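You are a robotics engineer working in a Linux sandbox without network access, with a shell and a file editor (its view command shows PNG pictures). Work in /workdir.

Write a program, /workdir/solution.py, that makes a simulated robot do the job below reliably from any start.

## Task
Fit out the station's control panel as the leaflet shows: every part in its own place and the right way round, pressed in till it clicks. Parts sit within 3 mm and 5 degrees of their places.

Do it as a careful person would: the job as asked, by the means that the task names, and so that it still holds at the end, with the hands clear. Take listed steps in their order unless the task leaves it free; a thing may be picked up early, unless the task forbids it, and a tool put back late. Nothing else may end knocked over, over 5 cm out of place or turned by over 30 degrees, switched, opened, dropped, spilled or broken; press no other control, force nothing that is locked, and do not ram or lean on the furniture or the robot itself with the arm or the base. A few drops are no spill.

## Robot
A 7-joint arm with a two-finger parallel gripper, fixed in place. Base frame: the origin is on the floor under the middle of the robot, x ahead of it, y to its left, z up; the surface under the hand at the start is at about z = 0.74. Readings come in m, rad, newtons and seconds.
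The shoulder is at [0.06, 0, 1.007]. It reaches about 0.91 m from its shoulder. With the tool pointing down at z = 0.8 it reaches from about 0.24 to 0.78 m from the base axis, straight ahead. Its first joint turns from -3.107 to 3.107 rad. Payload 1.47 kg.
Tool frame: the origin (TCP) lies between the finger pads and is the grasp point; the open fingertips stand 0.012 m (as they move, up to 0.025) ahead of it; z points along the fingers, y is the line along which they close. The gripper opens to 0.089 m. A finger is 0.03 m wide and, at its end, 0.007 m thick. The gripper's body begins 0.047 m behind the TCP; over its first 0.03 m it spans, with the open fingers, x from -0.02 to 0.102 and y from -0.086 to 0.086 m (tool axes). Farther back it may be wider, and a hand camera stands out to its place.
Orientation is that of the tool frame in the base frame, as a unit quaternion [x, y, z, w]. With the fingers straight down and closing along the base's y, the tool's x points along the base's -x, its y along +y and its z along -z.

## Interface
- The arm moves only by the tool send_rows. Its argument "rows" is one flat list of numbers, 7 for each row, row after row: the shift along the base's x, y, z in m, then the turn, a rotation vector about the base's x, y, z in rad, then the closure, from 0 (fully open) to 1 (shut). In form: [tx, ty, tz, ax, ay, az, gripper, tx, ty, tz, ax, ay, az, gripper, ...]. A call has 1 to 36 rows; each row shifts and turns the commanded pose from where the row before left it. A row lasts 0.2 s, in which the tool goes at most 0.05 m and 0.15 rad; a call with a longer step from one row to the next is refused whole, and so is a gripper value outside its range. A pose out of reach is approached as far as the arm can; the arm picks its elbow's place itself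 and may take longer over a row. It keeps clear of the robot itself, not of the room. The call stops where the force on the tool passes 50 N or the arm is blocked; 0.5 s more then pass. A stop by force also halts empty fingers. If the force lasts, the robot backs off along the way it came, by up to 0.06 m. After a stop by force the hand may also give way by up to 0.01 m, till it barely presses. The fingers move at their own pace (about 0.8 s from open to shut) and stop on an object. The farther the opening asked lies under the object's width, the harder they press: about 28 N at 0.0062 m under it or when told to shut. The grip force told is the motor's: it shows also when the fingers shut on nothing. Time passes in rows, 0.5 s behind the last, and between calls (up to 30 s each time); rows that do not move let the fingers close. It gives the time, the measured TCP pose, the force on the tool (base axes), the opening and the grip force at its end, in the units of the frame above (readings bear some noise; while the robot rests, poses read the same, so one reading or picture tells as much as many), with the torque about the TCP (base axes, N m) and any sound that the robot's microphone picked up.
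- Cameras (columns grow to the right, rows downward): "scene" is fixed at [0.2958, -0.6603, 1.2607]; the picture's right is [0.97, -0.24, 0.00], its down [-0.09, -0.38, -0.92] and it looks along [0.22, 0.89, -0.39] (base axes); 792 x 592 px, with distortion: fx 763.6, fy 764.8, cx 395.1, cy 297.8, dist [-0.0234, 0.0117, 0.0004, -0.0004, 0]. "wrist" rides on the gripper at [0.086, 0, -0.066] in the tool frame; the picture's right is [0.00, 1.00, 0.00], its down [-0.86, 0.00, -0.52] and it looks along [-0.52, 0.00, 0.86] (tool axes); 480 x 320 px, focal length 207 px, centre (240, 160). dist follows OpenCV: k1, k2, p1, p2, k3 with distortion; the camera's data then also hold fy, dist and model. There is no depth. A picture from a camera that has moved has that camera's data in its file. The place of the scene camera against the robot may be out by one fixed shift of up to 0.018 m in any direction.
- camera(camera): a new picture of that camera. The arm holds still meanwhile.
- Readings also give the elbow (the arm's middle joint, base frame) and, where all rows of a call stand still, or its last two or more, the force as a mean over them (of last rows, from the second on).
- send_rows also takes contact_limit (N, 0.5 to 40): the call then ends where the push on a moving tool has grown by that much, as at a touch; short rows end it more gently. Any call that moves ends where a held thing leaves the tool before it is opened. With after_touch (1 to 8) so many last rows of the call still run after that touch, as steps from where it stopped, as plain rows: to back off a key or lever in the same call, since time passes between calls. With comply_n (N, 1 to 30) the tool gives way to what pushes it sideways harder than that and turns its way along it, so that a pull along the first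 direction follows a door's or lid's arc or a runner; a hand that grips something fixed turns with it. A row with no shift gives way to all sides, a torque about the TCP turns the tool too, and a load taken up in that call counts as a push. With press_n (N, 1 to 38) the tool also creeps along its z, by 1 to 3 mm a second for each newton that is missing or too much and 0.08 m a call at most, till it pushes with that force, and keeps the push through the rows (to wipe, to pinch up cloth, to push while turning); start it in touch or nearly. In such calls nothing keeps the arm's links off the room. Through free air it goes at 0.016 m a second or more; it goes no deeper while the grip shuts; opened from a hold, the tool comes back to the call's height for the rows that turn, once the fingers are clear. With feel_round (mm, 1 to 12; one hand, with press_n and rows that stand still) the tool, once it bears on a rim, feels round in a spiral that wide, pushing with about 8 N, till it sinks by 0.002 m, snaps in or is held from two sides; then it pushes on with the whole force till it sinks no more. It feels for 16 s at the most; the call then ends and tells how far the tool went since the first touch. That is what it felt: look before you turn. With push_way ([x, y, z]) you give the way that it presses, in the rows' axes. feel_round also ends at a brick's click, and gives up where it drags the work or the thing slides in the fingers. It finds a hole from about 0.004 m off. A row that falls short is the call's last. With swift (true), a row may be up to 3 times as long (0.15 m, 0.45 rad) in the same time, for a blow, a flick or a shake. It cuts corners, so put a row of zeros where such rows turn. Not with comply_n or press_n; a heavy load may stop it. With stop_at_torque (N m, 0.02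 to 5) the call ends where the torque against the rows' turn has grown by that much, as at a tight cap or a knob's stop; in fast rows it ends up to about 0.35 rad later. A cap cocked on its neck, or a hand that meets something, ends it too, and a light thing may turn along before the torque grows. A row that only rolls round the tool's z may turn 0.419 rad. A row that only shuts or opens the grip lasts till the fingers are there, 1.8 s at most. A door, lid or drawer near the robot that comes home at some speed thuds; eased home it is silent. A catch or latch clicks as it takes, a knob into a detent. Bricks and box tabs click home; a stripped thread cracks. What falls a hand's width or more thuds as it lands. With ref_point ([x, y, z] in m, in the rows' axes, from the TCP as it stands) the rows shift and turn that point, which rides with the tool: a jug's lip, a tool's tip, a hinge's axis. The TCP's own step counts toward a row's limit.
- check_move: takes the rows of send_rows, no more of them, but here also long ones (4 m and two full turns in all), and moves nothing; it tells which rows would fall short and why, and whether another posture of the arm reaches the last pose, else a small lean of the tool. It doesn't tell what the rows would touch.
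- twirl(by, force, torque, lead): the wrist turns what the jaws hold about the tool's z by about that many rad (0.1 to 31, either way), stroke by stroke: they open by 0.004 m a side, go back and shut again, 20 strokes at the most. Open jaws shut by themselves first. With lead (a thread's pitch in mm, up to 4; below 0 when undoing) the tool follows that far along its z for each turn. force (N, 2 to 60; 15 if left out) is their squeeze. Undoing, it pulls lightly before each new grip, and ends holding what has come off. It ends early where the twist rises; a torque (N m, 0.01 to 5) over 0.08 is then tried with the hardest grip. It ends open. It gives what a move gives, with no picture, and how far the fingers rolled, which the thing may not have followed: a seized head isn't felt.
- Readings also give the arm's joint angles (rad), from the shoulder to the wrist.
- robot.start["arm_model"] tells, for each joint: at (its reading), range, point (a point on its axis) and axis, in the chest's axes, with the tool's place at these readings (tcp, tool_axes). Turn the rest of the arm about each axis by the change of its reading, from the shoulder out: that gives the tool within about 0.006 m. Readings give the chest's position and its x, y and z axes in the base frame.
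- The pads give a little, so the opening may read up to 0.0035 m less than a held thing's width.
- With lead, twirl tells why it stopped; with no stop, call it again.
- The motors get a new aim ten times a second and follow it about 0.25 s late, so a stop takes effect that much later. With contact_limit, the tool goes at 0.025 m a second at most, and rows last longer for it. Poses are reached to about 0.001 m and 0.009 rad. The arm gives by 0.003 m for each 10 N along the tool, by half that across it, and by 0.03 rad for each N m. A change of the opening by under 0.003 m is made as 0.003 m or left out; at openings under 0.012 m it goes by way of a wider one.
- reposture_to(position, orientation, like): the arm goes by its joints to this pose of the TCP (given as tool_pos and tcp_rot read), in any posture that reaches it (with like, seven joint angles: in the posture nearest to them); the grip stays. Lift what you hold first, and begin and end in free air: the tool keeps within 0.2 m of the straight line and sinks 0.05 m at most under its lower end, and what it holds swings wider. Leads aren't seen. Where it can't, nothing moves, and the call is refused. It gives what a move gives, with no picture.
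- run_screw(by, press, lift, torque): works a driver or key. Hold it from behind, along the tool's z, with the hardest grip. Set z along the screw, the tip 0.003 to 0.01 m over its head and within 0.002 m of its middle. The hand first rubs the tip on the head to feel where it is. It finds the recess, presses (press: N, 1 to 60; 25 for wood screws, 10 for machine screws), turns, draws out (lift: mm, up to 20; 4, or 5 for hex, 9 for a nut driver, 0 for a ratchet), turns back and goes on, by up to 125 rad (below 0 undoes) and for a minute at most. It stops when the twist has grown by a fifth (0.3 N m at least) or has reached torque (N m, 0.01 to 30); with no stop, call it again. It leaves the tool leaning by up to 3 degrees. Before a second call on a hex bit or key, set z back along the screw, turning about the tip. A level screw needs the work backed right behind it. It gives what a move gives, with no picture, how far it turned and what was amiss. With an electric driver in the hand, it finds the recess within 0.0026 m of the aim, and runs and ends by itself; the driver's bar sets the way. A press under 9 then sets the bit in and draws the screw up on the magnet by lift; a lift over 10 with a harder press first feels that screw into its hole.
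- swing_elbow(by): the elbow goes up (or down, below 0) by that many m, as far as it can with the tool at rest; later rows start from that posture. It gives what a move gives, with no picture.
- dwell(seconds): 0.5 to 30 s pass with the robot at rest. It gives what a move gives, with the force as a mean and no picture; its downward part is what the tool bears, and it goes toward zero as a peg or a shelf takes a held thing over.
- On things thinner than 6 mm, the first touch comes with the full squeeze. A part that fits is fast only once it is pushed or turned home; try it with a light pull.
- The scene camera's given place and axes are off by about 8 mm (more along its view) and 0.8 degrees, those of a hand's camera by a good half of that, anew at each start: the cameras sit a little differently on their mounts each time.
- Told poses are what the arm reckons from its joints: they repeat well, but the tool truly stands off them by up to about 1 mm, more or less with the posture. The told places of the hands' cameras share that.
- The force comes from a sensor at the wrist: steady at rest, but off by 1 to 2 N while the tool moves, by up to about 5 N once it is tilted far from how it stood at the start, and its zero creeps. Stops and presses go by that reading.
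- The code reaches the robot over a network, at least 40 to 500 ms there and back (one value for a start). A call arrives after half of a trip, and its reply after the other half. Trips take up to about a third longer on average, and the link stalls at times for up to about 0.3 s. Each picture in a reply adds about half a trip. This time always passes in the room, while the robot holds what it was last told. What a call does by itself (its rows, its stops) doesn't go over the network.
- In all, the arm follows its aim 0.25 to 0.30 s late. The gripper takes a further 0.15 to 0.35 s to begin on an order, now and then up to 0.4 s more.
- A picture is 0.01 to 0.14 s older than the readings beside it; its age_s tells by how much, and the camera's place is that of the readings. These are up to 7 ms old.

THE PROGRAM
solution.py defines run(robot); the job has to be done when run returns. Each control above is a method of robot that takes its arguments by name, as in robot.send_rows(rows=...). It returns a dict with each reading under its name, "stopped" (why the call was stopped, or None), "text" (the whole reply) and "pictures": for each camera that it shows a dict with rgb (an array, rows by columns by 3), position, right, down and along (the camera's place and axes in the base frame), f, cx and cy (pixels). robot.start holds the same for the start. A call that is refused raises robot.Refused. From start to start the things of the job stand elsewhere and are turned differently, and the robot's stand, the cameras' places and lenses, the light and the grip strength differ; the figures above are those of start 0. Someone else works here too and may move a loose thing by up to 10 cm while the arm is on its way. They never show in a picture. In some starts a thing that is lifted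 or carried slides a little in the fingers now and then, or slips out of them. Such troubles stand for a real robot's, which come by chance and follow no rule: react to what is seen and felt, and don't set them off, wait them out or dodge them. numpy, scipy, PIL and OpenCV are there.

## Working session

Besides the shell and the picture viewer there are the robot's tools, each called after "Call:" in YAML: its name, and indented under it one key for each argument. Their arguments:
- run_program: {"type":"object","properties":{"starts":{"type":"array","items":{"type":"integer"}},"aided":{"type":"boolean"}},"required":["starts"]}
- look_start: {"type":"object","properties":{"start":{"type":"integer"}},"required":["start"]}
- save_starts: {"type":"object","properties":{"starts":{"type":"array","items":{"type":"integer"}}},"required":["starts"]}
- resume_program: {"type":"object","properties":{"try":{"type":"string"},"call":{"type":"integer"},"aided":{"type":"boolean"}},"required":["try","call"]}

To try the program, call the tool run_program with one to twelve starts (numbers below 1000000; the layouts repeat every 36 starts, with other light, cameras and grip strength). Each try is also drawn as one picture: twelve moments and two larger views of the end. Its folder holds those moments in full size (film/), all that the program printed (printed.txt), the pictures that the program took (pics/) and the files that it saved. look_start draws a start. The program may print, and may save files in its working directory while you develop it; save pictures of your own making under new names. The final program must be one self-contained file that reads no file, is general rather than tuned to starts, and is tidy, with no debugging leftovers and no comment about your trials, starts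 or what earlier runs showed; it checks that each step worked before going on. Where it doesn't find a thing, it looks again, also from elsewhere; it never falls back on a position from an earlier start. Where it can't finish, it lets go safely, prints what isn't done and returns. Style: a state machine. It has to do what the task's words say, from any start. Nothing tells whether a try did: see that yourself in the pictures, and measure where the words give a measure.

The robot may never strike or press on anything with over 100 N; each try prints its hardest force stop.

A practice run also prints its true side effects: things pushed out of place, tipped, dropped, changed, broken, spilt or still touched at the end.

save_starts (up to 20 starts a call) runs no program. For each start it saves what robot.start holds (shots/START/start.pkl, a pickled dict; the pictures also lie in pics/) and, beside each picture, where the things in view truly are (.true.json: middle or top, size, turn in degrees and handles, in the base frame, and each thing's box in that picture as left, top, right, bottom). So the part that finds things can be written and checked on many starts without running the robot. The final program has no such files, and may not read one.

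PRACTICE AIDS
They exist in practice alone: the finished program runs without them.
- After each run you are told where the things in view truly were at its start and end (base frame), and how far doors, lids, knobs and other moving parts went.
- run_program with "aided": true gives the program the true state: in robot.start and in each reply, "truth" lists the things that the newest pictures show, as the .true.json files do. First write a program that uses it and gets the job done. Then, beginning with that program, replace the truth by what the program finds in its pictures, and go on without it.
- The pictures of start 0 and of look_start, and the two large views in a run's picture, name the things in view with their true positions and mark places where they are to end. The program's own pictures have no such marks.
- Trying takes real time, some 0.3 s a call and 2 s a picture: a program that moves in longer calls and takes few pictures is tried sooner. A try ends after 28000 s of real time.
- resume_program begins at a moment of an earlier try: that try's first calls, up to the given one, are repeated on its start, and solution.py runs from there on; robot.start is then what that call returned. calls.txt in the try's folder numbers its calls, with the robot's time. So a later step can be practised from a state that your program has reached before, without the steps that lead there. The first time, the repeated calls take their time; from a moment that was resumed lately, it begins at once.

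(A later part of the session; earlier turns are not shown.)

```bash
cd /workdir && cat src/c_vision.py
```

```text
# ---------------------------------------------------------------- pictures and edge fitting

def opponent(rgb):
    """Brightness, red against green, and green against blue."""
    return rgb @ np.array([[1 / 3, 1, 0], [1 / 3, -1, 1], [1 / 3, 0, -1]], np.float32)


BIN_LOW, BIN_SIZE, BIN_COUNT = np.array([0, -150, -141]), np.array([6, 3, 3]), np.array([48, 120, 115])


def colour_table():
    """The log likelihood of every binned colour for each material, under any shade and glare."""
    shades = {1.25: 0.4, 1.1: 1.5, 0.95: 2, 0.8: 1.2, 0.65: 0.8, 0.5: 0.6, 0.35: 0.25}
    glares = {0: 1, 35: 0.5, 60: 0.2, 90: 0.08, 125: 0.04, 160: 0.02}
    table = []
    for name, rgb in zip(COLOUR_NAMES, PALETTE):
        if name == 'bench':
            looks = [(rgb.mean() * k + (rgb - rgb.mean()) * k ** 0.4, w) for k, w in shades.items()]
        else:
            looks = [(np.hypot(rgb * k, g), w * u) for k, w in shades.items() for g, u in glares.items()]
        means, weights = opponent(np.array([a for a, _ in looks])), np.array([w for _, w in looks])
        tint = 3 + 0.05 * np.linalg.norm(means[:, 1:], axis=1)
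        bells = []
        for k, spread in enumerate((8 + 0.04 * means[:, 0], tint, tint)):
            z = (BIN_LOW[k] + BIN_SIZE[k] * np.arange(BIN_COUNT[k]) - means[:, k, None]) / spread[:, None]
            bells.append((1 + z ** 2 / 6) ** -3.5 / (2.6 * spread[:, None]))
        density = (bells[0].T * weights / weights.sum()) @ (bells[1][:, :, None] * bells[2][:, None]).reshape(len(looks), -1)
        table.append(np.log(density.ravel() + 1e-8).astype(np.float32))
    return np.array(table)


COLOUR_TABLE = colour_table()
BEST_COLOUR = COLOUR_TABLE.max(0)
PROOF = 3.0


class View:
    """A wrist picture.  Its camera is the told one, put right by the mount's measured error."""

    def __init__(self, picture, tool, opening, mount):
        axes = np.array([picture['right'], picture['down'], picture['along']], float).T
        self.told = pose(Rotation.from_matrix(axes).as_matrix(), picture['position'])
        self.f, self.centre = picture['f'], np.array([picture['cx'], picture['cy']]) - 0.5
        self.raw = np.asarray(picture['rgb'], np.float32)
        self.image = self.raw
        self.height, self.width = self.raw.shape[:2]
        self.tool, self.opening, self.mount = tool, opening, mount
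        self.hand = (Shape(grown(finger_boxes(opening), 1), 50), tool)
        self.pixels = np.indices((self.width, self.height)).T
        self.code = self.blind = self.bare = self.ground = self.top = None

    @property
    def camera(self):
        return self.told @ self.mount

    def balance(self, gain):
        """Scale the channels so that the bench has its usual colour, and bin the colours."""
        self.image = self.raw * np.float32(gain)
        bins = np.clip(np.rint((opponent(self.image) - BIN_LOW) / BIN_SIZE), 0, BIN_COUNT - 1).astype(int)
        self.code = np.ravel_multi_index(bins.transpose(2, 0, 1), BIN_COUNT)

    def silhouettes(self, shape, T):
        """Outline, colour and top height of each box of a shape, the lowest first."""
        corners = carry(T, shape.corners[shape.bulky])
        pixels, depth = self.project(corners)
        tops = corners[..., 2].max(1)
        for i in np.argsort(tops):
            if depth[i].min() > 0.005:
                yield cv2.convexHull(np.rint(pixels[i]).astype(np.int32)), int(shape.colour[shape.bulky[i]]), tops[i]

    def expect(self, things):
        """Note what each pixel would show if there were only these things (shape, pose)."""
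        self.ground, self.top = self.bare.copy(), np.zeros(self.bare.shape, np.float32)
        for shape, T in sorted(things, key=lambda thing: carry(thing[1], thing[0].corners)[..., 2].max()):
            for outline, colour, top in self.silhouettes(shape, T):
                cv2.fillConvexPoly(self.ground, outline, colour)
                cv2.fillConvexPoly(self.top, outline, float(top))

    def evidence(self, points, colours):
        """How much better these colours at these points explain the picture than what is expected there.

        Also tells which of the points the picture can say anything about.
        """
        pixels, depth = self.project(points)
        u = np.clip(np.rint(pixels[..., 0]), 0, self.width - 1).astype(int)
        v = np.clip(np.rint(pixels[..., 1]), 0, self.height - 1).astype(int)
        code, seen = self.code[v, u], self.shows(pixels, 0) & (depth > 0.02) & ~self.blind[v, u]
        proof = np.clip(COLOUR_TABLE[colours, code] - COLOUR_TABLE[self.ground[v, u], code], -PROOF, PROOF)
        proof = np.minimum(proof, np.maximum(COLOUR_TABLE[colours, code] - BEST_COLOUR[code] + 2 * PROOF, -PROOF))
        seen &= (points[..., 2] > self.top[v, u]) | (proof > 1)
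        return proof * seen, seen

    def project(self, points):
        """Pixels and depths of points in the base frame."""
        local = carry(inverse(self.camera), points)
        depth = np.maximum(local[..., 2], 1e-3)
        return local[..., :2] / depth[..., None] * self.f + self.centre, local[..., 2]

    def rays(self, pixels):
        flat = (np.asarray(pixels, float) - self.centre) / self.f
        return np.concatenate([flat, np.ones_like(flat[..., :1])], -1) @ self.camera[:3, :3].T

    def onto(self, pixels, z):
        """Where the pixels' rays meet the level plane at height z."""
        rays, eye = self.rays(pixels), self.camera[:3, 3]
        return eye + rays * (z - eye[2]) / np.minimum(rays[..., 2:], -1e-3)

    def shows(self, pixels, border=2):
        return np.all((pixels >= border) & (pixels < np.array([self.width, self.height]) - 1 - border), -1)

    def hidden(self, points, blockers):
        """Which points lie behind the fingers or one of the blockers (shape, pose)."""
        eye = self.camera[:3, 3]
        out = np.zeros(len(points), bool)
        rays = unit(points - eye)
        for shape, T in [self.hand] + list(blockers):
            offset = carry(T, shape.middle) - eye
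            reach = max(offset @ offset - shape.size @ shape.size / 4, 0)
            near = np.flatnonzero(rays @ offset >= np.sqrt(reach)) if reach else np.arange(len(points))
            if len(near):
                back = inverse(T)
                out[near] |= shape.cast(carry(back, eye), (points[near] - eye) @ T[:3, :3])[0] < 0.995
        return out


def sample(image, pixels):
    """Bilinear values of an image at an array of pixels with two leading dimensions."""
    pixels = np.asarray(pixels, np.float32)
    return cv2.remap(image, pixels, None, cv2.INTER_LINEAR, borderMode=cv2.BORDER_REPLICATE)


class Outline:
    """The edges of a shape that a view should show, and the colour step expected across each."""

    def __init__(self, view, shape, T, blockers=(), on_bench=True):
        eye = carry(inverse(T), view.camera[:3, 3])
        rays = shape.edge_point - eye
        pixels, depth = view.project(carry(T, shape.edge_point))
        facing = (rays * shape.edge_side < 0).any(1)
        index = np.flatnonzero(view.shows(pixels, 4) & (depth > 0.02) & facing)
        rays, depth = rays[index], depth[index]
        across = unit(np.cross(np.eye(3)[shape.edge_axis[index]], rays))
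        offset = across * (0.8 * depth / view.f)[:, None]
        hits = [shape.cast(eye, rays + s * offset) for s in (-1, 1)]
        own = [(box_ == shape.edge_owner[index]) & (np.abs(t - 1) * depth < 4 * MM) for t, box_, _ in hits]
        covered = [(t - 1) * depth < -4 * MM for t, _, _ in hits]
        colours = [np.where(np.isfinite(t), shape.colour[box_], 0) for t, box_, _ in hits]
        backdrop = ~np.isfinite(hits[0][0]) | ~np.isfinite(hits[1][0])
        alike = (colours[0] == colours[1]) & (hits[0][2] == hits[1][2])
        keep = (own[0] | own[1]) & ~covered[0] & ~covered[1] & ~alike
        for s in (-2.5, 2.5):
            keep[keep] &= ~view.hidden(carry(T, (eye + rays + s * offset)[keep]), blockers)
        step = (PALETTE[colours[1]] - PALETTE[colours[0]])[keep]
        signed = np.linalg.norm(step, axis=1) > 55
        if not on_bench:
            signed &= ~backdrop[keep]
        self.view, self.index = view, index[keep]
        self.points, self.across = shape.edge_point[self.index], across[keep]
        self.along = np.eye(3)[shape.edge_axis[self.index]]
        self.step, self.signed = unit(step), signed
        self.weight = np.where((colours[0] == colours[1])[keep], 0.4, 1.0)

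    def search(self, T, reach):
        """Look across each edge for the picture's own edge, up to reach pixels away."""
        view, world = self.view, carry(T, self.points)
        pixels = view.project(world)[0]
        tangent = unit(view.project(world + self.along @ T[:3, :3].T * MM)[0] - pixels)
        normal = tangent[:, ::-1] * (1, -1)
        outward = view.project(world + self.across @ T[:3, :3].T * MM)[0] - pixels
        normal *= np.sign(np.sum(normal * outward, 1))[:, None]
        s = np.arange(-np.ceil(reach) - 1.5, np.ceil(reach) + 1.6, 0.5)
        line = pixels[:, None] + normal[:, None] * s[:, None]
        profile = sum(sample(view.image, line + k * tangent[:, None]) for k in (-1, 0, 1)) / 3
        slope = profile[:, 3:] - profile[:, :-3]
        s = s[3:] - 0.75
        size = np.linalg.norm(slope, axis=2)
        power = np.where(self.signed[:, None], np.einsum('nsc,nc->ns', slope, self.step), size)
        mid = power[:, 1:-1]
        peak = (mid >= power[:, :-2]) & (mid > power[:, 2:]) & (mid > 0)
        merit = np.sqrt(np.maximum(mid, 0)) * peak * np.exp(-0.5 * (s[1:-1] / (0.7 * reach)) ** 2)
        best, rows = merit.argmax(1) + 1, np.arange(len(pixels))
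        a, b, c = (power[rows, best + k] for k in (-1, 0, 1))
        shift = s[best] + 0.5 * np.clip(0.5 * (a - c) / np.minimum(a - 2 * b + c, -1e-6), -0.5, 0.5)
        self.normal, self.found = normal, pixels + normal * shift[:, None]
        self.trust = np.clip((b - 4) / 16, 0, 1) * (merit.max(1) > 0) * self.weight

    def errors(self, T):
        """Pixel errors, the points in the base frame, and each error's gradient by its point."""
        view, world = self.view, carry(T, self.points)
        pixels, depth = view.project(world)
        flat = (pixels - view.centre) / view.f
        local = np.c_[self.normal, -np.sum(self.normal * flat, 1)] * (view.f / depth)[:, None]
        return np.sum((pixels - self.found) * self.normal, 1), world, local @ view.camera[:3, :3].T


def robust(errors, scale):
    return np.maximum(1 - (errors / scale) ** 2, 0) ** 2


def nudged(T, step, pivot):
    R = turn(step[3:])
    return pose(R @ T[:3, :3], R @ (T[:3, 3] - pivot) + pivot + step[:3])


def fit_edges(views, shape, T, slack, reaches=(5, 3, 2, 1.5), blockers=(), on_bench=True, axes=None):
    """Refine a pose.  slack: how far it may move (3 shifts, 3 turns) along axes (the base's).

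    Returns the pose and the share of the expected edges that the pictures bear out.
    """
    basis = np.kron(np.eye(2), np.eye(3) if axes is None else axes)
    prior = basis @ np.diag(1 / np.square(slack)) @ basis.T
    moved, share = np.zeros(6), 0.0
    for reach in reaches:
        outlines = [o for o in (Outline(v, shape, T, blockers, on_bench) for v in views) if len(o.points) > 5]
        if not outlines:
            return T, 0.0
        for outline in outlines:
            outline.search(T, reach)
        trust = np.concatenate([o.trust for o in outlines])
        for _ in range(3):
            errors, world, gradient = (np.concatenate(a) for a in zip(*(o.errors(T) for o in outlines)))
            pivot = carry(T, shape.middle)
            J = np.c_[gradient, np.cross(world - pivot, gradient)]
            w = trust * robust(errors, 1.2 * reach)
            step = -np.linalg.solve(J.T @ (J * w[:, None]) + prior, J.T @ (w * errors) + prior @ moved)
            T, moved = nudged(T, step, pivot), moved + step
        share = np.sum(trust * robust(errors, 2.0)) / sum(o.weight.sum() for o in outlines)
    return T, float(share)


def fit_mount(views, shape, T, mount, reaches):
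    """Refine a level thing's pose together with the camera mount's error, which is changed in place.

    The thing's height is left alone until the search has narrowed.
    """
    share = 0.0
    for reach in reaches:
        slack = [0.05, 0.05, 0.01 if reach < 3 else 1e-7, 1e-7, 1e-7, 0.2] + [0.01] * 3 + [0.02] * 3
        prior = np.diag(1 / np.square(slack))
        outlines = [o for o in (Outline(v, shape, T) for v in views) if len(o.points) > 5]
        for outline in outlines:
            outline.search(T, reach)
        for _ in range(3):
            H, g, good = prior.copy(), np.zeros(12), 0.0
            for outline in outlines:
                errors, world, gradient = outline.errors(T)
                camera = outline.view.camera
                local, local_gradient = carry(inverse(camera), world), gradient @ camera[:3, :3]
                J = np.c_[gradient, np.cross(world - T[:3, 3], gradient),
                          -local_gradient, -np.cross(local, local_gradient)]
                w = outline.trust * robust(errors, 1.2 * reach)
                H += J.T @ (J * w[:, None])
                g += J.T @ (w * errors)
                good += np.sum(outline.trust * robust(errors, 2.0))
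            step = -np.linalg.solve(H, g)
            T = nudged(T, step[:6], T[:3, 3])
            mount[:] = mount @ pose(turn(step[9:]), step[6:9])
        share = good / max(sum(o.weight.sum() for o in outlines), 1)
    return T, float(share)
```

```bash
cd /workdir && cat src/d_find.py src/g_scene.py
```

```text
# ---------------------------------------------------------------- finding things

def find_panel(view, shape):
    """Match the panel's top view against a picture at every heading, then fit its edges."""
    cell, height = 0.005, 0.025
    x, y = np.meshgrid(np.arange(-0.17, 0.171, cell), np.arange(-0.12, 0.121, cell))
    reach, which, _ = shape.cast(UP * 5, np.c_[x.ravel(), y.ravel(), np.full(x.size, height - 5)])
    template = PALETTE[np.where(np.isfinite(reach), shape.colour[which], 0)].reshape(*x.shape, 3)
    template = cv2.GaussianBlur(template, (0, 0), 1.0)
    middle = view.onto(view.centre, BENCH_Z + height)
    x, y = np.meshgrid(*[np.arange(-0.55, 0.551, cell)] * 2)
    grid = np.stack([x, y, 0 * x], -1)
    image, best = cv2.GaussianBlur(view.raw, (0, 0), 1.5), (-1.0, None)
    for yaw in np.radians(np.arange(0, 360, 3)):
        T = pose(turn(UP * yaw), middle)
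        match = cv2.matchTemplate(sample(image, view.project(carry(T, grid))[0]), template, cv2.TM_CCOEFF_NORMED)
        _, score, _, (column, row) = cv2.minMaxLoc(match)
        if score > best[0]:
            at = grid[row + template.shape[0] // 2, column + template.shape[1] // 2]
            best = score, T @ pose(None, at - UP * height)
    T, _ = fit_edges([view], shape, best[1], (0.02, 0.02, 1e-6, 1e-6, 1e-6, 0.1), (4, 3, 2, 1.5))
    return T, best[0]


def weigh(views, shape, T, shifts=np.zeros((1, 3)), n=16):
    """The evidence for a shape at a pose, moved by each of the shifts, and how much of it is seen.

    Both are areas summed over the views, so their ratio runs from -PROOF to PROOF.
    """
    total, seen = np.zeros(len(shifts)), np.full(len(shifts), 1e-9)
    for view in views:
        points, colours, area = shape.seen_from(carry(inverse(T), view.camera[:3, 3]), n)
        if len(points):
            proof, shown = view.evidence(carry(T, points) + shifts[:, None], colours)
            total, seen = total + area * proof.mean(1), seen + area * shown.mean(1)
    return total, seen


def resting(shape, up, yaw, at):
    """The pose of a shape on the bench with its axis up pointing upward and its middle over at."""
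    other = np.roll(np.abs(up), 1)
    R = turn(UP * yaw) @ np.array([other, np.cross(up, other), up])
    return pose(R, np.array([at[0], at[1], BENCH_Z + np.abs(up) @ shape.size / 2]) - R @ shape.middle)


def upper_side(T):
    """The shape's own axis that points most nearly upward."""
    k = np.argmax(np.abs(T[2, :3]))
    return np.eye(3)[k] * np.sign(T[2, k])


def spun(shape, T, rotvec):
    return nudged(T, np.r_[0, 0, 0, rotvec], carry(T, shape.middle))


def level_grid(reach, count):
    line = np.linspace(-reach, reach, count)
    return np.array([(x, y, 0) for x in line for y in line])


def best_of(views, shape, poses, shifts, keep=1, n=16):
    """The poses, each at its best shift, that have the most evidence."""
    found = []
    for T in poses:
        total = weigh(views, shape, T, shifts, n)[0]
        found.append((total.max(), shifted(T, shifts[total.argmax()])))
    return [T for _, T in sorted(found, key=lambda f: -f[0])[:keep]]


def climb(views, shape, T, reach, angle, rounds=3):
    """Slide and spin a thing on the bench to where its evidence peaks."""
    for k in range(rounds):
        poses = [spun(shape, T, UP * a * angle / 2 ** k) for a in (0, -1, 1)]
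        T = best_of(views, shape, poses, level_grid(reach / 2 ** k, 5), n=26)[0]
    return T


def showing(views, point, count):
    """The views that show a point best."""
    merit = []
    for view in views:
        pixel, depth = view.project(point)
        clear = depth > 0.03 and view.shows(pixel, 8) and not view.blind[int(pixel[1]), int(pixel[0])]
        merit.append(clear / np.linalg.norm(point - view.camera[:3, 3]))
    return [views[i] for i in np.argsort(merit)[::-1][:count] if merit[i] > 0]


def hints(views, colour, points, spread, count):
    """Places in a grid of points where the views show a colour that nothing known explains."""
    total, seen = np.zeros(points.shape[:2]), np.zeros(points.shape[:2])
    for view in views:
        proof, shown = view.evidence(points, COLOUR_NAMES.index(colour))
        total, seen = total + proof, seen + shown
    mean = ndimage.gaussian_filter(np.maximum(total / np.maximum(seen, 1), 0), spread)
    peaks = (mean == ndimage.maximum_filter(mean, 5)) & (mean > 0.5)
    return points[peaks][np.argsort(-mean[peaks])[:count]]


def find_leaflet(views, panel):
    """The pose of the leaflet, which leans behind the panel, or None."""
    strip, sheet = leaflet_shape(FILM, 110), leaflet_shape(FILM, 297)
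    lean = turn(-EX * LEAFLET_LEAN)
    poses = [panel @ pose(turn(UP * a) @ lean, (0, 0.22, 0.005)) for a in np.radians(np.arange(-40, 41, 4))]
    T = climb(views, strip, best_of(views, strip, poses, level_grid(0.2, 27), n=20)[0], 0.012, 0.04)
    fits = [fit_edges(views, sheet, shifted(T, T[:3, 0] * along), (0.02, 0.02, 1e-5, 1e-5, 1e-5, 0.05), (8, 5, 3, 2))
            for along in (0, -0.02, 0.02, -0.04, 0.04)]
    T, share = max(fits, key=lambda fit: fit[1])
    return T if share > 0.45 else None


ON_BENCH = (0.004, 0.004, 0.0003, 0.002, 0.002, 0.15)
HALF_TURNS = [np.zeros(3)] + list(np.pi * np.eye(3))


def judge(views, shape, T):
    """The mean evidence over what is seen of a shape, and the evidence for each view."""
    total, seen = weigh(views, shape, T, n=44)
    return float(total[0] / seen[0]), float(total[0] / max(len(views), 1))


def settle(views, shape, T, blockers):
    """Fit a resting thing closely, each of the four ways round that fill the same box; the best wins."""
    fits = []
    for half_turn in HALF_TURNS:
        S, share = fit_edges(views, shape, spun(shape, T, T[:3, :3] @ half_turn), ON_BENCH, (4, 2.5, 1.5), blockers)
        match = judge(views, shape, S)[0]
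        fits.append((match + share, S, match, share))
    return max(fits, key=lambda fit: fit[0])[1:]


# ---------------------------------------------------------------- the scene

class Part:
    """A part: its seat on the panel or on its host (mm), and how deep it plugs in there."""

    def __init__(self, name, colour, shape, seat, depth, host=None):
        self.name, self.colour, self.shape, self.host = name, colour, shape, host
        self.seat, self.depth = pose(None, np.array(seat) * MM), depth * MM
        self.solid = solids(*shape.bounds)
        self.pose = None
        self.fitted = self.given_up = False
        self.setbacks = 0

    @property
    def middle(self):
        return carry(self.pose, self.shape.middle)


def leaflet_parts():
    """The parts in the order of the leaflet's steps."""
    modules = [Part(name + ' module', colour, module_shape(width, top, colour, crown), (x, RACK_Y, BAY_FLOOR), 8)
               for (x, width), (name, colour, top, crown) in zip(BAYS, (
                   ('power', 'grey', 56, 'socket'), ('processor', 'coal', 56, 'slot'),
                   ('input', 'green', 56, 'socket'), ('output', 'red', 56, 'socket'),
                   ('analogue', 'blue', 56, 'socket'), ('end', 'white', 36, None)))]
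    terminals = [Part(f'terminal block of the {host.name}', colour, terminal_shape(colour), (0, CROWN_Y, 56), 6, host)
                 for host, colour in zip(modules[:1] + modules[2:5], ('amber', 'green', 'red', 'blue'))]
    card = Part('memory card', 'yellow', card_shape(), (0, CROWN_Y, 56), 10.5, modules[1])
    relays = [Part(f'relay {k + 1}', 'orange', relay_shape(), (x, RAIL_Y, RELAY_TOP - 7), 7)
              for k, x in enumerate(RELAY_X)]
    fuses = [Part(colour + ' fuse carrier', colour, fuse_shape(colour), (x, RAIL_Y, FUSE_FLOOR), 7)
             for x, colour in zip(FUSE_X, ('purple', 'yellow', 'white'))]
    return modules + terminals + [card] + relays + fuses, card


class Scene:
    """What is known of the bench and the things on it."""

    CELL = 0.006

    def __init__(self, shoulder):
        self.parts, self.card = leaflet_parts()
        self.panel_shape, self.holder_shape = panel_shape(), holder_shape(False)
        self.leaflet_block = leaflet_shape(170, 300)
        self.panel = self.leaflet = self.holder = self.bench = None
        self.gain = np.ones(3)
        self.shoulder = shoulder * (1, 1, 0) + UP * BENCH_Z
        x, y = np.meshgrid(np.arange(-0.4, 0.95, self.CELL), np.arange(-0.95, 0.95, self.CELL), indexing='ij')
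        self.grid = self.shoulder + np.stack([x, y, 0 * x], -1)

    @property
    def loose(self):
        return [part for part in self.parts if not part.fitted and not part.given_up]

    def seat_of(self, part, panel=None):
        panel = self.panel if panel is None else panel
        return (self.seat_of(part.host, panel) if part.host else panel) @ part.seat

    def things(self, *without):
        out = [(self.panel_shape, self.panel), (self.holder_shape, self.holder)]
        out += [(part.shape, part.pose) for part in self.parts if part not in without]
        return [(shape, T) for shape, T in out if T is not None]

    def obstacles(self, *without):
        out = [solids(self.shoulder - (0.08, 0.08, 0), self.shoulder + (0.08, 0.08, 0.33))]
        for shape, T in (self.panel_shape, self.panel), (self.holder_shape, self.holder):
            if T is not None:
                out.append(placed(solids(shape.lo[shape.bulky], shape.hi[shape.bulky]), T))
        if self.leaflet is None:
            out.append(placed(solids((-0.45, 0.2, 0), (0.45, 0.6, 0.27)), self.panel))
        else:
            out.append(placed(solids(*self.leaflet_block.bounds), self.leaflet))
        out += [placed(part.solid, part.pose) for part in self.parts if part not in without and part.pose is not None]
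        return np.vstack(out)

    def margin_on_bench(self, points):
        """How far inside the bench's edge the points lie."""
        inward = unit(np.roll(self.bench, -1, 0) - self.bench)[:, ::-1] * (-1, 1)
        return (points[..., :2] @ inward.T - np.sum(self.bench * inward, 1)).min(-1)

    def prepare(self, view):
        """Mask what a view can't show of the bench, and balance its colours by the bench."""
        blind = np.zeros((view.height, view.width), np.uint8)
        for outline, _, _ in view.silhouettes(*view.hand):
            cv2.fillConvexPoly(blind, outline, 1)
        if self.leaflet is not None:
            eye, rays = view.camera[:3, 3], view.rays(view.pixels.reshape(-1, 2))
            reach = self.leaflet_block.cast(carry(inverse(self.leaflet), eye), rays @ self.leaflet[:3, :3])[0]
            blind |= (np.isfinite(reach) & (eye[2] + np.minimum(reach, 9) * rays[:, 2] > BENCH_Z)).reshape(blind.shape)
        view.blind = ndimage.binary_dilation(blind, iterations=2)
        ground = view.onto(view.pixels, BENCH_Z)
        if self.bench is None:
            x, y, _ = carry(inverse(self.panel), ground).transpose(2, 0, 1)
            sure, view.bare = (np.abs(x) < 0.5) & (np.abs(y + 0.03) < 0.14), np.zeros_like(blind)
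        else:
            inside = self.margin_on_bench(ground)
            sure, view.bare = inside > 0.01, np.uint8(inside < 0) * np.uint8(COLOUR_NAMES.index('floor'))
        view.expect(self.things())
        sure &= (view.top == 0) & ~view.blind
        if sure.sum() > 4000:
            self.gain = PALETTE[0] / np.median(view.raw[sure], 0)
        view.balance(self.gain)
        return view

    def map_bench(self, views):
        """The bench's outline: the hull of the bench-coloured ground that adjoins the panel."""
        votes = np.zeros(self.grid.shape[:2])
        for view in views:
            pixels, depth = view.project(self.grid)
            plain = (COLOUR_TABLE[0, view.code] > BEST_COLOUR[view.code] - 0.5) & (view.image.mean(2) > 75)
            verdict = np.where(view.blind, 0, np.where(plain, 1, -0.5)).astype(np.float32)
            votes += sample(verdict, pixels) * view.shows(pixels) * (depth > 0.02)
        labels, _ = ndimage.label(ndimage.binary_opening(votes > 0, iterations=2))
        close = np.linalg.norm(self.grid - self.panel[:3, 3], axis=2) < 0.25
        chosen = np.flatnonzero(np.bincount(labels[close])[1:] > 60) + 1
        points = self.grid[np.isin(labels, chosen)][:, :2].astype(np.float32)
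        self.bench = cv2.approxPolyDP(cv2.convexHull(points), 0.004, True)[:, 0].astype(float)

    def hunt(self, views, shape, colour, sides, without):
        """The resting pose of a shape that best explains what the known things leave unexplained, or None."""
        for view in views:
            view.expect(self.things(*without))
        fixed, own = self.obstacles(*without), solids(*shape.bounds)
        points = self.grid + UP * 0.7 * shape.size.min()
        points[self.margin_on_bench(points) < -0.012, 2] = 9
        shifts, best = level_grid(0.3 * shape.size.max(), 7), (0.0, None)
        for seed in hints(views, colour, points, shape.size.min() / 4 / self.CELL, 6):
            near = showing(views, seed, 4)
            poses = [resting(shape, up, yaw, seed) for up in sides for yaw in np.radians(np.arange(0, 360, 18))]
            for T in best_of(near, shape, poses, shifts, keep=3, n=12):
                T = climb(near, shape, T, 0.003, 0.15)
                match, weight = judge(near, shape, T)
                middle = carry(T, shape.middle)
                if (match > 1.0 and weight > best[0] and self.margin_on_bench(middle) > -0.005
                        and clearance(placed(own, T[None]), fixed)[0] > -0.008):
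                    best = weight, T
        return best[1]

    def locate(self, views, parts):
        """Look for these parts, the large ones first."""
        for part in parts:
            part.pose = None
        for part in sorted(parts, key=lambda part: -part.shape.size.prod()):
            if part is self.card and self.holder is not None and self.card_in_holder(views):
                continue
            sides = (EY,) if part is self.card else (EX, EY, UP, -UP)
            T = self.hunt(views, part.shape, part.colour, sides, ())
            if T is not None:
                part.pose = settle(showing(views, carry(T, part.shape.middle), 4), part.shape, T, self.things())[0]

    def locate_holder(self, views):
        shape = holder_shape(True)
        T = self.hunt(views, shape, 'black', (UP,), ())
        if T is not None:
            self.holder = fit_edges(showing(views, T[:3, 3], 4), shape, T, ON_BENCH, (3, 2, 1.5), self.things())[0]

    def card_in_holder(self, views):
        T = self.holder @ pose(None, UP * CARD_FLOOR * MM)
        near = showing(views, T[:3, 3], 4)
        for view in near:
            view.expect(self.things())
        if judge(near, self.card.shape, T)[0] > 0.8:
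            self.card.pose = T
        return self.card.pose is not None
```

```bash
cd /workdir && cat src/e_arm.py src/f_room.py
```

```text
# ---------------------------------------------------------------- the arm

EASY_LOW = np.array([-2.9, -1.9, 0, 0.25, -1.9, 0.35, -2.15])
EASY_HIGH = np.array([2.9, 1.9, 0, 3.0, 1.9, 2.8, 2.15])
FULL_OPENING = 0.0888
CAMERA_AXES = np.array([[0, 1, 0], [-0.8556, 0, -0.5176], [-0.5176, 0, 0.8556]]).T
CAMERA_PLACE = np.array([0.086, 0, -0.066])


class Arm:
    """Kinematics for many poses at once, kept to easy postures: elbow up, wrist unflipped."""

    def __init__(self, start):
        model, chest = start['arm_model'], np.array(start['chest axes']).T
        self.rest = np.array(model['at'])
        self.axes = unit(np.array(model['axis']) @ chest.T)
        self.points = np.array(model['point']) @ chest.T + start['chest position']
        self.tool = pose(Rotation.from_matrix(chest @ np.array(model['tool_axes']).T).as_matrix(),
                         chest @ model['tcp'] + start['chest position'])
        self.shoulder = self.points[0]
        self.skew = np.cross(np.eye(3), self.axes[:, None])

    def forward(self, postures):
        """Tool poses, and a point on each joint's axis and its direction."""
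        n = len(postures)
        R, t = np.tile(np.eye(3), (n, 1, 1)), np.zeros((n, 3))
        points, axes = np.empty((n, 7, 3)), np.empty((n, 7, 3))
        for i, K in enumerate(self.skew):
            angle = (postures[:, i] - self.rest[i])[:, None, None]
            points[:, i], axes[:, i] = R @ self.points[i] + t, R @ self.axes[i]
            R = R @ (np.eye(3) + np.sin(angle) * K + (1 - np.cos(angle)) * K @ K)
            t = points[:, i] - R @ self.points[i]
        frames = np.tile(np.eye(4), (n, 1, 1))
        frames[:, :3, :3], frames[:, :3, 3] = R, t
        return frames @ self.tool, points, axes

    def solve(self, tools):
        """Postures for tool poses, and whether each one reaches its pose."""
        tools = np.asarray(tools)
        wrist = tools[:, :3, 3] - 0.25 * tools[:, :3, 2] - self.shoulder
        q = np.tile([0, 0.2, 0, 1.5, 0, 1.3, 0], (len(tools), 1))
        q[:, 0] = np.arctan2(wrist[:, 1], wrist[:, 0])
        spin = np.arctan2(tools[:, 1, 0] + tools[:, 0, 1], tools[:, 0, 0] - tools[:, 1, 1])
        q[:, 6] = wrap(q[:, 0] - spin)
        for _ in range(14):
            now, points, axes = self.forward(q)
            twist = Rotation.from_matrix(tools[:, :3, :3] @ now[:, :3, :3].transpose(0, 2, 1)).as_rotvec()
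            error = np.c_[tools[:, :3, 3] - now[:, :3, 3], 0.3 * twist]
            J = np.concatenate([np.cross(axes, now[:, None, :3, 3] - points), 0.3 * axes], 2)
            J[:, 2] = 0
            step = np.linalg.solve(J @ J.transpose(0, 2, 1) + 1e-4 * np.eye(7), J @ error[..., None])[..., 0]
            q = np.clip(q + step / np.maximum(1, 2 * np.abs(step).max(1))[:, None], EASY_LOW, EASY_HIGH)
        return q, np.linalg.norm(error, axis=1) < 0.3 * MM


def strain(postures):
    """A cost that grows as a posture nears the bounds of the easy ones."""
    room = np.minimum(postures - EASY_LOW, EASY_HIGH - postures)[:, 3:]
    return np.sum(np.maximum(1 - room / [0.4, 0.9, 0.5, 0.7], 0) ** 2, 1)


def pointing_down(yaw, lean=0.0):
    """Tool axes with x at this heading; a lean above zero raises the camera's side."""
    return turn(UP * yaw) @ np.diag([1.0, -1, -1]) @ turn(EY * lean)


def viewing(target, distance, yaw, lean):
    """The tool pose from which the wrist camera has the target a little above its picture's middle."""
    R = pointing_down(yaw, lean)
    return pose(R, target - R @ (CAMERA_PLACE + distance * CAMERA_AXES @ unit(np.array([0, -0.15, 1]))))


class Fault(Exception):
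    """A move did not end where it should."""


class Hand:
    """Moves the tool and takes pictures."""

    def __init__(self, robot):
        self.robot, self.reply = robot, robot.start
        self.closure = 0.0
        self.mount = np.eye(4)

    @property
    def tool(self):
        return pose(Rotation.from_quat(self.reply['tcp_rot']).as_matrix(), self.reply['tool_pos'])

    @property
    def opening(self):
        return self.reply['gripper_width']

    @property
    def posture(self):
        return np.array(self.reply['joint angles'])

    def send(self, steps, **options):
        rows = [float(v) for step in steps for v in (*step, self.closure)]
        self.reply = self.robot.send_rows(rows=rows, **options)
        return self.reply

    def rest(self, rows=1, **options):
        return self.send([np.zeros(6)] * rows, **options)

    def set_opening(self, opening):
        """Takes effect with the next rows."""
        self.closure = float(np.clip(1 - opening / FULL_OPENING, 0, 1))

    def follow(self, legs, **options):
        """Go through the legs, each a list of poses and the longest row in m.  Tells why it stopped, if it did."""
        steps, at = [], self.tool
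        for poses, stride in legs:
            for T in paced([at] + list(poses), stride):
                steps.append(np.r_[T[:3, 3] - at[:3, 3], turn_of(T[:3, :3] @ at[:3, :3].T)])
                at = T
        for first in range(0, len(steps), 36):
            if self.send(steps[first:first + 36], **options)['stopped']:
                break
        return self.reply['stopped']

    def reposture(self, T, posture):
        try:
            self.reply = self.robot.reposture_to(position=T[:3, 3].tolist(), like=posture.tolist(),
                                                 orientation=Rotation.from_matrix(T[:3, :3]).as_quat().tolist())
        except self.robot.Refused:
            return False
        return not self.reply['stopped']

    def picture(self):
        return View(self.robot.camera(camera='wrist')['pictures']['wrist'], self.tool, self.opening, self.mount)


def blend(A, B, s):
    return pose(turn(s * turn_of(B[:3, :3] @ A[:3, :3].T)) @ A[:3, :3], A[:3, 3] + s * (B[:3, 3] - A[:3, 3]))


def paced(poses, stride):
    """The ends of the rows along a chain of poses, easing in and out."""
    sizes = [max(d / stride, a / min(0.14, 6 * stride)) for d, a in map(gap_between, poses, poses[1:])]
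    along = np.r_[0, np.cumsum(sizes)]
    weights = np.ones(1)
    while weights.sum() < along[-1]:
        k = np.arange(len(weights) + 1)
        weights = np.minimum(1, 0.45 * (1 + np.minimum(k, k[::-1])))
    places = np.interp(np.cumsum(weights) / weights.sum() * along[-1], along, np.arange(len(poses)))
    whole = np.minimum(places.astype(int), len(poses) - 2)
    return [blend(poses[i], poses[i + 1], s - i) for i, s in zip(whole, places)]


# ---------------------------------------------------------------- room to move
# A solid is an oriented box, held as five rows: its three axes, its centre and its half sizes.

AMPLE = 0.02


def solids(lo, hi):
    lo, hi = np.atleast_2d(lo), np.atleast_2d(hi)
    return np.concatenate([np.tile(np.eye(3), (len(lo), 1, 1)), (lo + hi)[:, None] / 2, (hi - lo)[:, None] / 2], 1)


def placed(boxes, T):
    """The solids at one pose, or at each of several."""
    out = np.tile(boxes, T.shape[:-2] + (1, 1, 1))
    out[..., :4, :] = boxes[:, :4] @ np.swapaxes(T[..., None, :3, :3], -1, -2)
    out[..., 3, :] += T[..., None, :3, 3]
    return out


def extent(boxes):
    """Half sizes along the base's axes."""
    return np.sum(np.abs(boxes[..., :3, :]) * boxes[..., 4, :, None], -2)


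def lowest(boxes):
    return (boxes[..., 3, 2] - extent(boxes)[..., 2]).min(-1)


def clearance(moving, fixed):
    """For each set of moving solids, the least gap to the fixed ones, counted up to AMPLE."""
    near, reach, span = True, extent(moving), extent(fixed)
    for k in range(3):
        near = near & (np.abs(moving[:, :, 3, k, None] - fixed[:, 3, k]) < reach[..., k, None] + span[:, k] + AMPLE)
    which, i, j = np.nonzero(near)
    a, b = moving[which, i], fixed[j]
    crossed = unit(np.cross(a[:, :3, None], b[:, None, :3]).reshape(-1, 9, 3))
    lines = np.concatenate([a[:, :3], b[:, :3], crossed], 1).transpose(0, 2, 1)
    gaps = np.abs((a[:, 3:4] - b[:, 3:4]) @ lines) - sum(c[:, 4:] @ np.abs(c[:, :3] @ lines) for c in (a, b))
    out = np.full(len(moving), AMPLE)
    np.minimum.at(out, which, np.where(np.abs(lines).sum(1) > 0.5, gaps[:, 0], -1).max(1))
    return out


def hand_solids(*openings):
    """The hand with its fingers at each of the openings; the housing has a margin round it."""
    boxes = sum(map(finger_boxes, openings), grown(body_boxes(), 3))
    return solids(*(np.array([b[k] for b in boxes]) * MM for k in (0, 1)))


def with_arm(arm, postures, boxes):
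    """The hand's solids at each posture, together with cubes round the wrist and forearm."""
    tools, points, _ = arm.forward(postures)
    cubes = placed(solids(*np.multiply.outer([-1, 1], np.full((4, 3), 0.06))), tools)
    elbow, wrist = points[:, 3], points[:, 4]
    cubes[:, :, 3] = np.stack([tools[:, :3, 3] - 0.24 * tools[:, :3, 2], wrist,
                               (2 * wrist + elbow) / 3, (wrist + 2 * elbow) / 3], 1)
    return np.concatenate([placed(boxes, tools), cubes], 1)


def route(arm, start, goal, boxes, fixed):
    """Legs from one tool pose to another by the lowest way that keeps clear, or None."""
    ends = np.array([start, goal])
    first, last = arm.solve(ends)[0]
    for level, radius in ((0, 1), (0.12, 1), (0.16, 1), (0.21, 1), (0.27, 1), (0.27, 0.5), (0.36, 1), (0.36, 0.42)):
        raised = ends.copy()
        raised[:, 2, 3] = np.maximum(ends[:, 2, 3], BENCH_Z + level)
        out = raised[:, :2, 3] - arm.shoulder[:2]
        raised[:, :2, 3] -= unit(out) * np.maximum(np.linalg.norm(out, axis=1, keepdims=True) - radius, 0)
        corners = [first, *arm.solve(raised)[0], last]
        legs = [np.linspace(a, b, 2 + int(np.abs(b - a).max() / 0.04))
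                for a, b in zip(corners, corners[1:]) if np.abs(b - a).max() > 1e-3] or [np.array([first, last])]
        swept = with_arm(arm, np.vstack(legs), boxes)
        gaps = np.minimum(clearance(swept, fixed), lowest(swept) - BENCH_Z)
        from_ends = np.arange(len(gaps)) * 0.002
        needed = np.minimum(0.75 * AMPLE, np.minimum(gaps[0] + from_ends, gaps[-1] + from_ends[::-1]) - 2.5 * MM)
        if np.all(gaps >= needed):
            legs = [list(arm.forward(leg[1:])[0]) for leg in legs]
            legs[-1][-1] = goal
            return [(leg, 0.047) for leg in legs]
    return None
```

```bash
cd /workdir && cat dev/dv.py dev/t9.py dev/e6.py; cat dev/mont.py
```

```text
import sys,pickle,json,time,glob,os
sys.path.insert(0,'/workdir/dev')
from mont import mont
for _f in sorted(glob.glob('/workdir/src/*.py')): exec(compile(open(_f).read(),_f,'exec'))
np.set_printoptions(suppress=True,precision=4,linewidth=170)
def mkview(r,mount,cam='wrist'):
    st=r.get('state',r); p=r['pictures'][cam]
    if cam=='scene':
        p=dict(p); K=np.array([[p['f'],0,p['cx']],[0,p['fy'],p['cy']],[0,0,1]]); K2=K.copy(); K2[1,1]=p['f']
        p['rgb']=cv2.undistort(p['rgb'],K,np.array(p['dist']),None,K2)
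    return View(p,pose(Rotation.from_quat(st['tcp_rot']).as_matrix(),st['tool_pos']),st['gripper_width'],mount)
def draw(v,items,sc=3,crop=None,found=False,gamma=0.75,blockers=()):
    im=cv2.resize((255*(np.clip(v.raw,0,255)/255)**gamma).astype(np.uint8)[...,::-1],None,fx=sc,fy=sc,interpolation=cv2.INTER_CUBIC); im=np.ascontiguousarray(im); P=[]
    for sh,T in items:
        o=Outline(v,sh,T,blockers)
        if not len(o.points): continue
        px=v.project(carry(T,o.points))[0]; P.append(px)
        o.search(T,2); e=o.errors(T)[0]
        for q,ee,tr in zip(px,e,o.trust):
            cv2.circle(im,tuple(int(round(a)) for a in (q+.5)*sc-.5),1 if sc>2 else 0,(0,255,0) if abs(ee)<0.7 and tr>0.1 else (255,0,255),-1)
    if crop and P:
        c=(np.vstack(P).min(0)+np.vstack(P).max(0))/2*sc; im=cv2.getRectSubPix(im,(crop,crop),(float(round(c[0]))+.5,float(round(c[1]))+.5))
    return im
def fit_dims(groups,shape,iters=(3,2,2,1.5,1.5),free_mount=None,on_bench=True):
    """groups: list of [views,T]; frees all box faces; returns lo,hi offsets"""
    B=len(shape.lo); N=6*B+6*len(groups)+6
    tot=np.zeros(6*B)
    for reach in iters:
        H=np.zeros((N,N)); g=np.zeros(N)
        for gi,(views,T) in enumerate(groups):
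            for v in views:
                o=Outline(v,shape,T,(),on_bench)
                if len(o.points)<5: continue
                o.search(T,reach); e,w_,gr=o.errors(T); w=o.trust*robust(e,1.2*reach)
                J=np.zeros((len(e),N)); gl=gr@T[:3,:3]; side=shape.edge_side[o.index]; ow=shape.edge_owner[o.index]
                for k in range(3):
                    m=np.flatnonzero(side[:,k]!=0); J[m,ow[m]*6+k+3*(side[m,k]>0)]=gl[m,k]
                J[:,6*B+6*gi:6*B+6*gi+6]=np.c_[gr,np.cross(w_-T[:3,3],gr)]
                if free_mount is not None:
                    lo=carry(inverse(v.camera),w_); lg=gr@v.camera[:3,:3]; J[:,-6:]=np.c_[-lg,-np.cross(lo,lg)]
                H+=J.T@(J*w[:,None]); g+=J.T@(w*e)
        info=np.diag(H)[:6*B].copy()
        pr=np.r_[np.full(6*B,1/0.002**2),np.full(N-6*B,1/0.05**2)]
        if free_mount is not None:
            for gi in range(len(groups)): pr[6*B+6*gi+2:6*B+6*gi+5]=1e14
        g[:6*B]+=pr[:6*B]*tot
        s=-np.linalg.solve(H+np.diag(pr),g); tot+=s[:6*B]; d=s[:6*B].reshape(B,2,3)
        thin=(shape.hi-shape.lo)<0.2*MM; d[:,0][thin]=d[:,1][thin]
        shape.lo+=d[:,0]; shape.hi+=d[:,1]
        sd=shape.edge_side; shape.edge_point+=np.where(sd<0,d[shape.edge_owner,0],0)+np.where(sd>0,d[shape.edge_owner,1],0)
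        for gi,gp in enumerate(groups): gp[1]=nudged(gp[1],s[6*B+6*gi:6*B+6*gi+6],gp[1][:3,3])
        if free_mount is not None: free_mount[:]=free_mount@pose(turn(s[-3:]),s[-6:-3])
    sg=(1/np.sqrt(info+1)).reshape(B,2,3)
    for b in range(B):
        print(b,COLOUR_NAMES[shape.colour[b]],' | '.join(' '.join(f'{a[b,k]*1000:7.2f}'+('?' if sg[b,j,k]>0.0004 else ' ') for j,a in enumerate((shape.lo,shape.hi))) for k in range(3)))
from dv import *
cal=pickle.load(open('dev/cal.pkl','rb')); ims=[]
_,allp=pickle.load(open('dev/col.pkl','rb'))
for s in map(int,sys.argv[1:]):
    P,mount=cal[s]
    d=pickle.load(open(f'shots/{s}/start.pkl','rb'))
    L=pickle.load(open(f'runs/009_start{s}/log.pkl','rb')); V=[mkview(r,mount) for t,r in L]
    t=time.time(); sc=Scene(Arm(d).shoulder); sc.panel=P
    for v in V: sc.prepare(v)
    Lc=pickle.load(open('dev/leaf.pkl','rb'))[0][s][1]
    sc.leaflet=find_leaflet([V[i] for i in (0,2,4,6)],P); print('leaflet',None if sc.leaflet is None else (inverse(P)@sc.leaflet)[:3,3],Lc[:3,3],round(time.time()-t,1))
    for v in V: sc.prepare(v)
    sc.map_bench(V[:8]); print(carry(inverse(P),np.c_[sc.bench,0*sc.bench[:,0]])[:,:2].round(2).tolist())
    for v in V: sc.prepare(v)
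    print(round(time.time()-t,1))
    sc.locate_holder(V); print('holder',(inverse(P)@sc.holder)[:3,3],np.degrees(heading((inverse(P)@sc.holder)[:,0])),round(time.time()-t,1))
    sc.locate(V,sc.parts); print(round(time.time()-t,1))
    tr=json.load(open(f'shots/{s}/pics/000_scene.true.json'))['things']
    for p in sc.parts:
        if p.pose is None: print(p.name,'LOST'); continue
        k=int(np.argmin([np.linalg.norm(np.array(a['centre'])-p.middle) for a in tr])); a=tr[k]
        near=showing(V,p.middle,4)
        for v in near: v.expect(sc.things(p))
        print(f'{p.name[:22]:22s}',a['name'][:14],(1000*(p.middle-a['centre'])).round(),upper_side(p.pose),round(np.degrees(wrap(heading(p.pose[:,2])-np.radians(a['yaw'])))),len(near),round(judge(near,p.shape,p.pose)[0],2))
    ims+=[draw(V[i],sc.things()[1:],2) for i in (3,5)]
mont(ims,'v/a.png',2,1)

import pickle, time
def run(robot):
    hand=Hand(robot); arm=Arm(robot.start); log=[]; out=open('out.txt','w')
    def say(*a): print(*a,file=out,flush=True)
    def snap(tag):
        r=robot.camera(camera='wrist'); r['state']={k:v for k,v in hand.reply.items() if k!='pictures'}; log.append((tag,r))
        return View(r['pictures']['wrist'],hand.tool,hand.opening,hand.mount)
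    a=0.3; goal=viewing(arm.shoulder*[1,1,0]+[0.5*np.cos(a),0.5*np.sin(a),BENCH_Z],0.46,a,0.35)
    T=hand.tool; T[2,3]=max(T[2,3],1.1); hand.follow([([T],0.045)])
    ok=hand.reposture(goal,arm.solve([goal])[0][0]); say('reposture',ok,hand.posture,hand.reply['clock'])
    if not ok: return
    sh=panel_shape(); P,sc=find_panel(snap('over'),sh); say('panel',sc,P[:3,3],heading(P[:,0]))
    fixed=np.vstack([placed(solids([-1,-1,0],[1,1,0.05]),P),placed(solids([-.4,.2,0],[.4,.6,0.28]),P)])
    def go(T):
        legs=route(arm,hand.tool,T,hand_solids(FULL_OPENING),fixed)
        if legs is None: say('no route'); return
        t=time.time(); st=hand.follow(legs); q=arm.solve([T])[0][0]
        say('go',len(legs),st,np.round(gap_between(hand.tool,T),4),q.round(2),(hand.posture-q).round(2),hand.reply['clock'],round(time.time()-t,2))
    def view_of(x,y,dist,dyaw,leans):
        c=carry(P,np.array([x,y,0.0])); az=heading(c-arm.shoulder)
        Ts=[viewing(c,dist,az+dyaw,l) for l in leans]; q,ok=arm.solve(Ts)
        if not ok.any(): say('no view',x,y); return None
        return Ts[int(np.argmax(ok))]
    for x,y in ((-0.4,-0.1),(-0.3,0.08),(-0.17,-0.13),(0,0.06),(0.17,-0.13),(0.3,0.08),(0.43,-0.1)):
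        T=view_of(x,y,0.28,0,(0.5,0.35,0.2,0,-0.2))
        if T is not None: go(T); snap('survey')
    for x,y,dyaw,leans in ((0.06,-0.02,-1.6,(0,)),(-0.05,-0.02,-1.6,(0.45,0.2)),(0,-0.02,0,(0,0.2)),(0.05,-0.02,1.6,(0.45,0.2)),(-0.06,-0.02,1.6,(0,))):
        T=view_of(x,y,0.21,dyaw,leans)
        if T is not None: go(T); snap('calib')
    for k in range(3):
        hand.rest(); say('rest',hand.reply['tool_pos'])
    say(robot.check_move(rows=[0,0,-0.01,0,0,0,0,0.6,0,0,0,0,0,0]))
    pickle.dump(log,open('log.pkl','wb'))
import sys,cv2,numpy as np
def mont(files,out,cols=2,sc=2,crop=None):
    ims=[]
    for f in files:
        i=cv2.imread(f) if isinstance(f,str) else f
        if crop: i=i[crop[1]:crop[3],crop[0]:crop[2]]
        i=cv2.resize(i,None,fx=sc,fy=sc,interpolation=cv2.INTER_CUBIC)
        if isinstance(f,str): cv2.putText(i,f.split('/')[-1],(4,14),0,0.5,(0,255,255),1)
        ims.append(i)
    h=max(i.shape[0] for i in ims); w=max(i.shape[1] for i in ims)
    ims=[cv2.copyMakeBorder(i,0,h-i.shape[0],0,w-i.shape[1],0) for i in ims]
    while len(ims)%cols: ims.append(ims[0]*0)
    cv2.imwrite(out,np.vstack([np.hstack(ims[i:i+cols]) for i in range(0,len(ims),cols)]))
if __name__=='__main__':
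    mont(sys.argv[4:],sys.argv[1],int(sys.argv[2]),float(sys.argv[3]))
```

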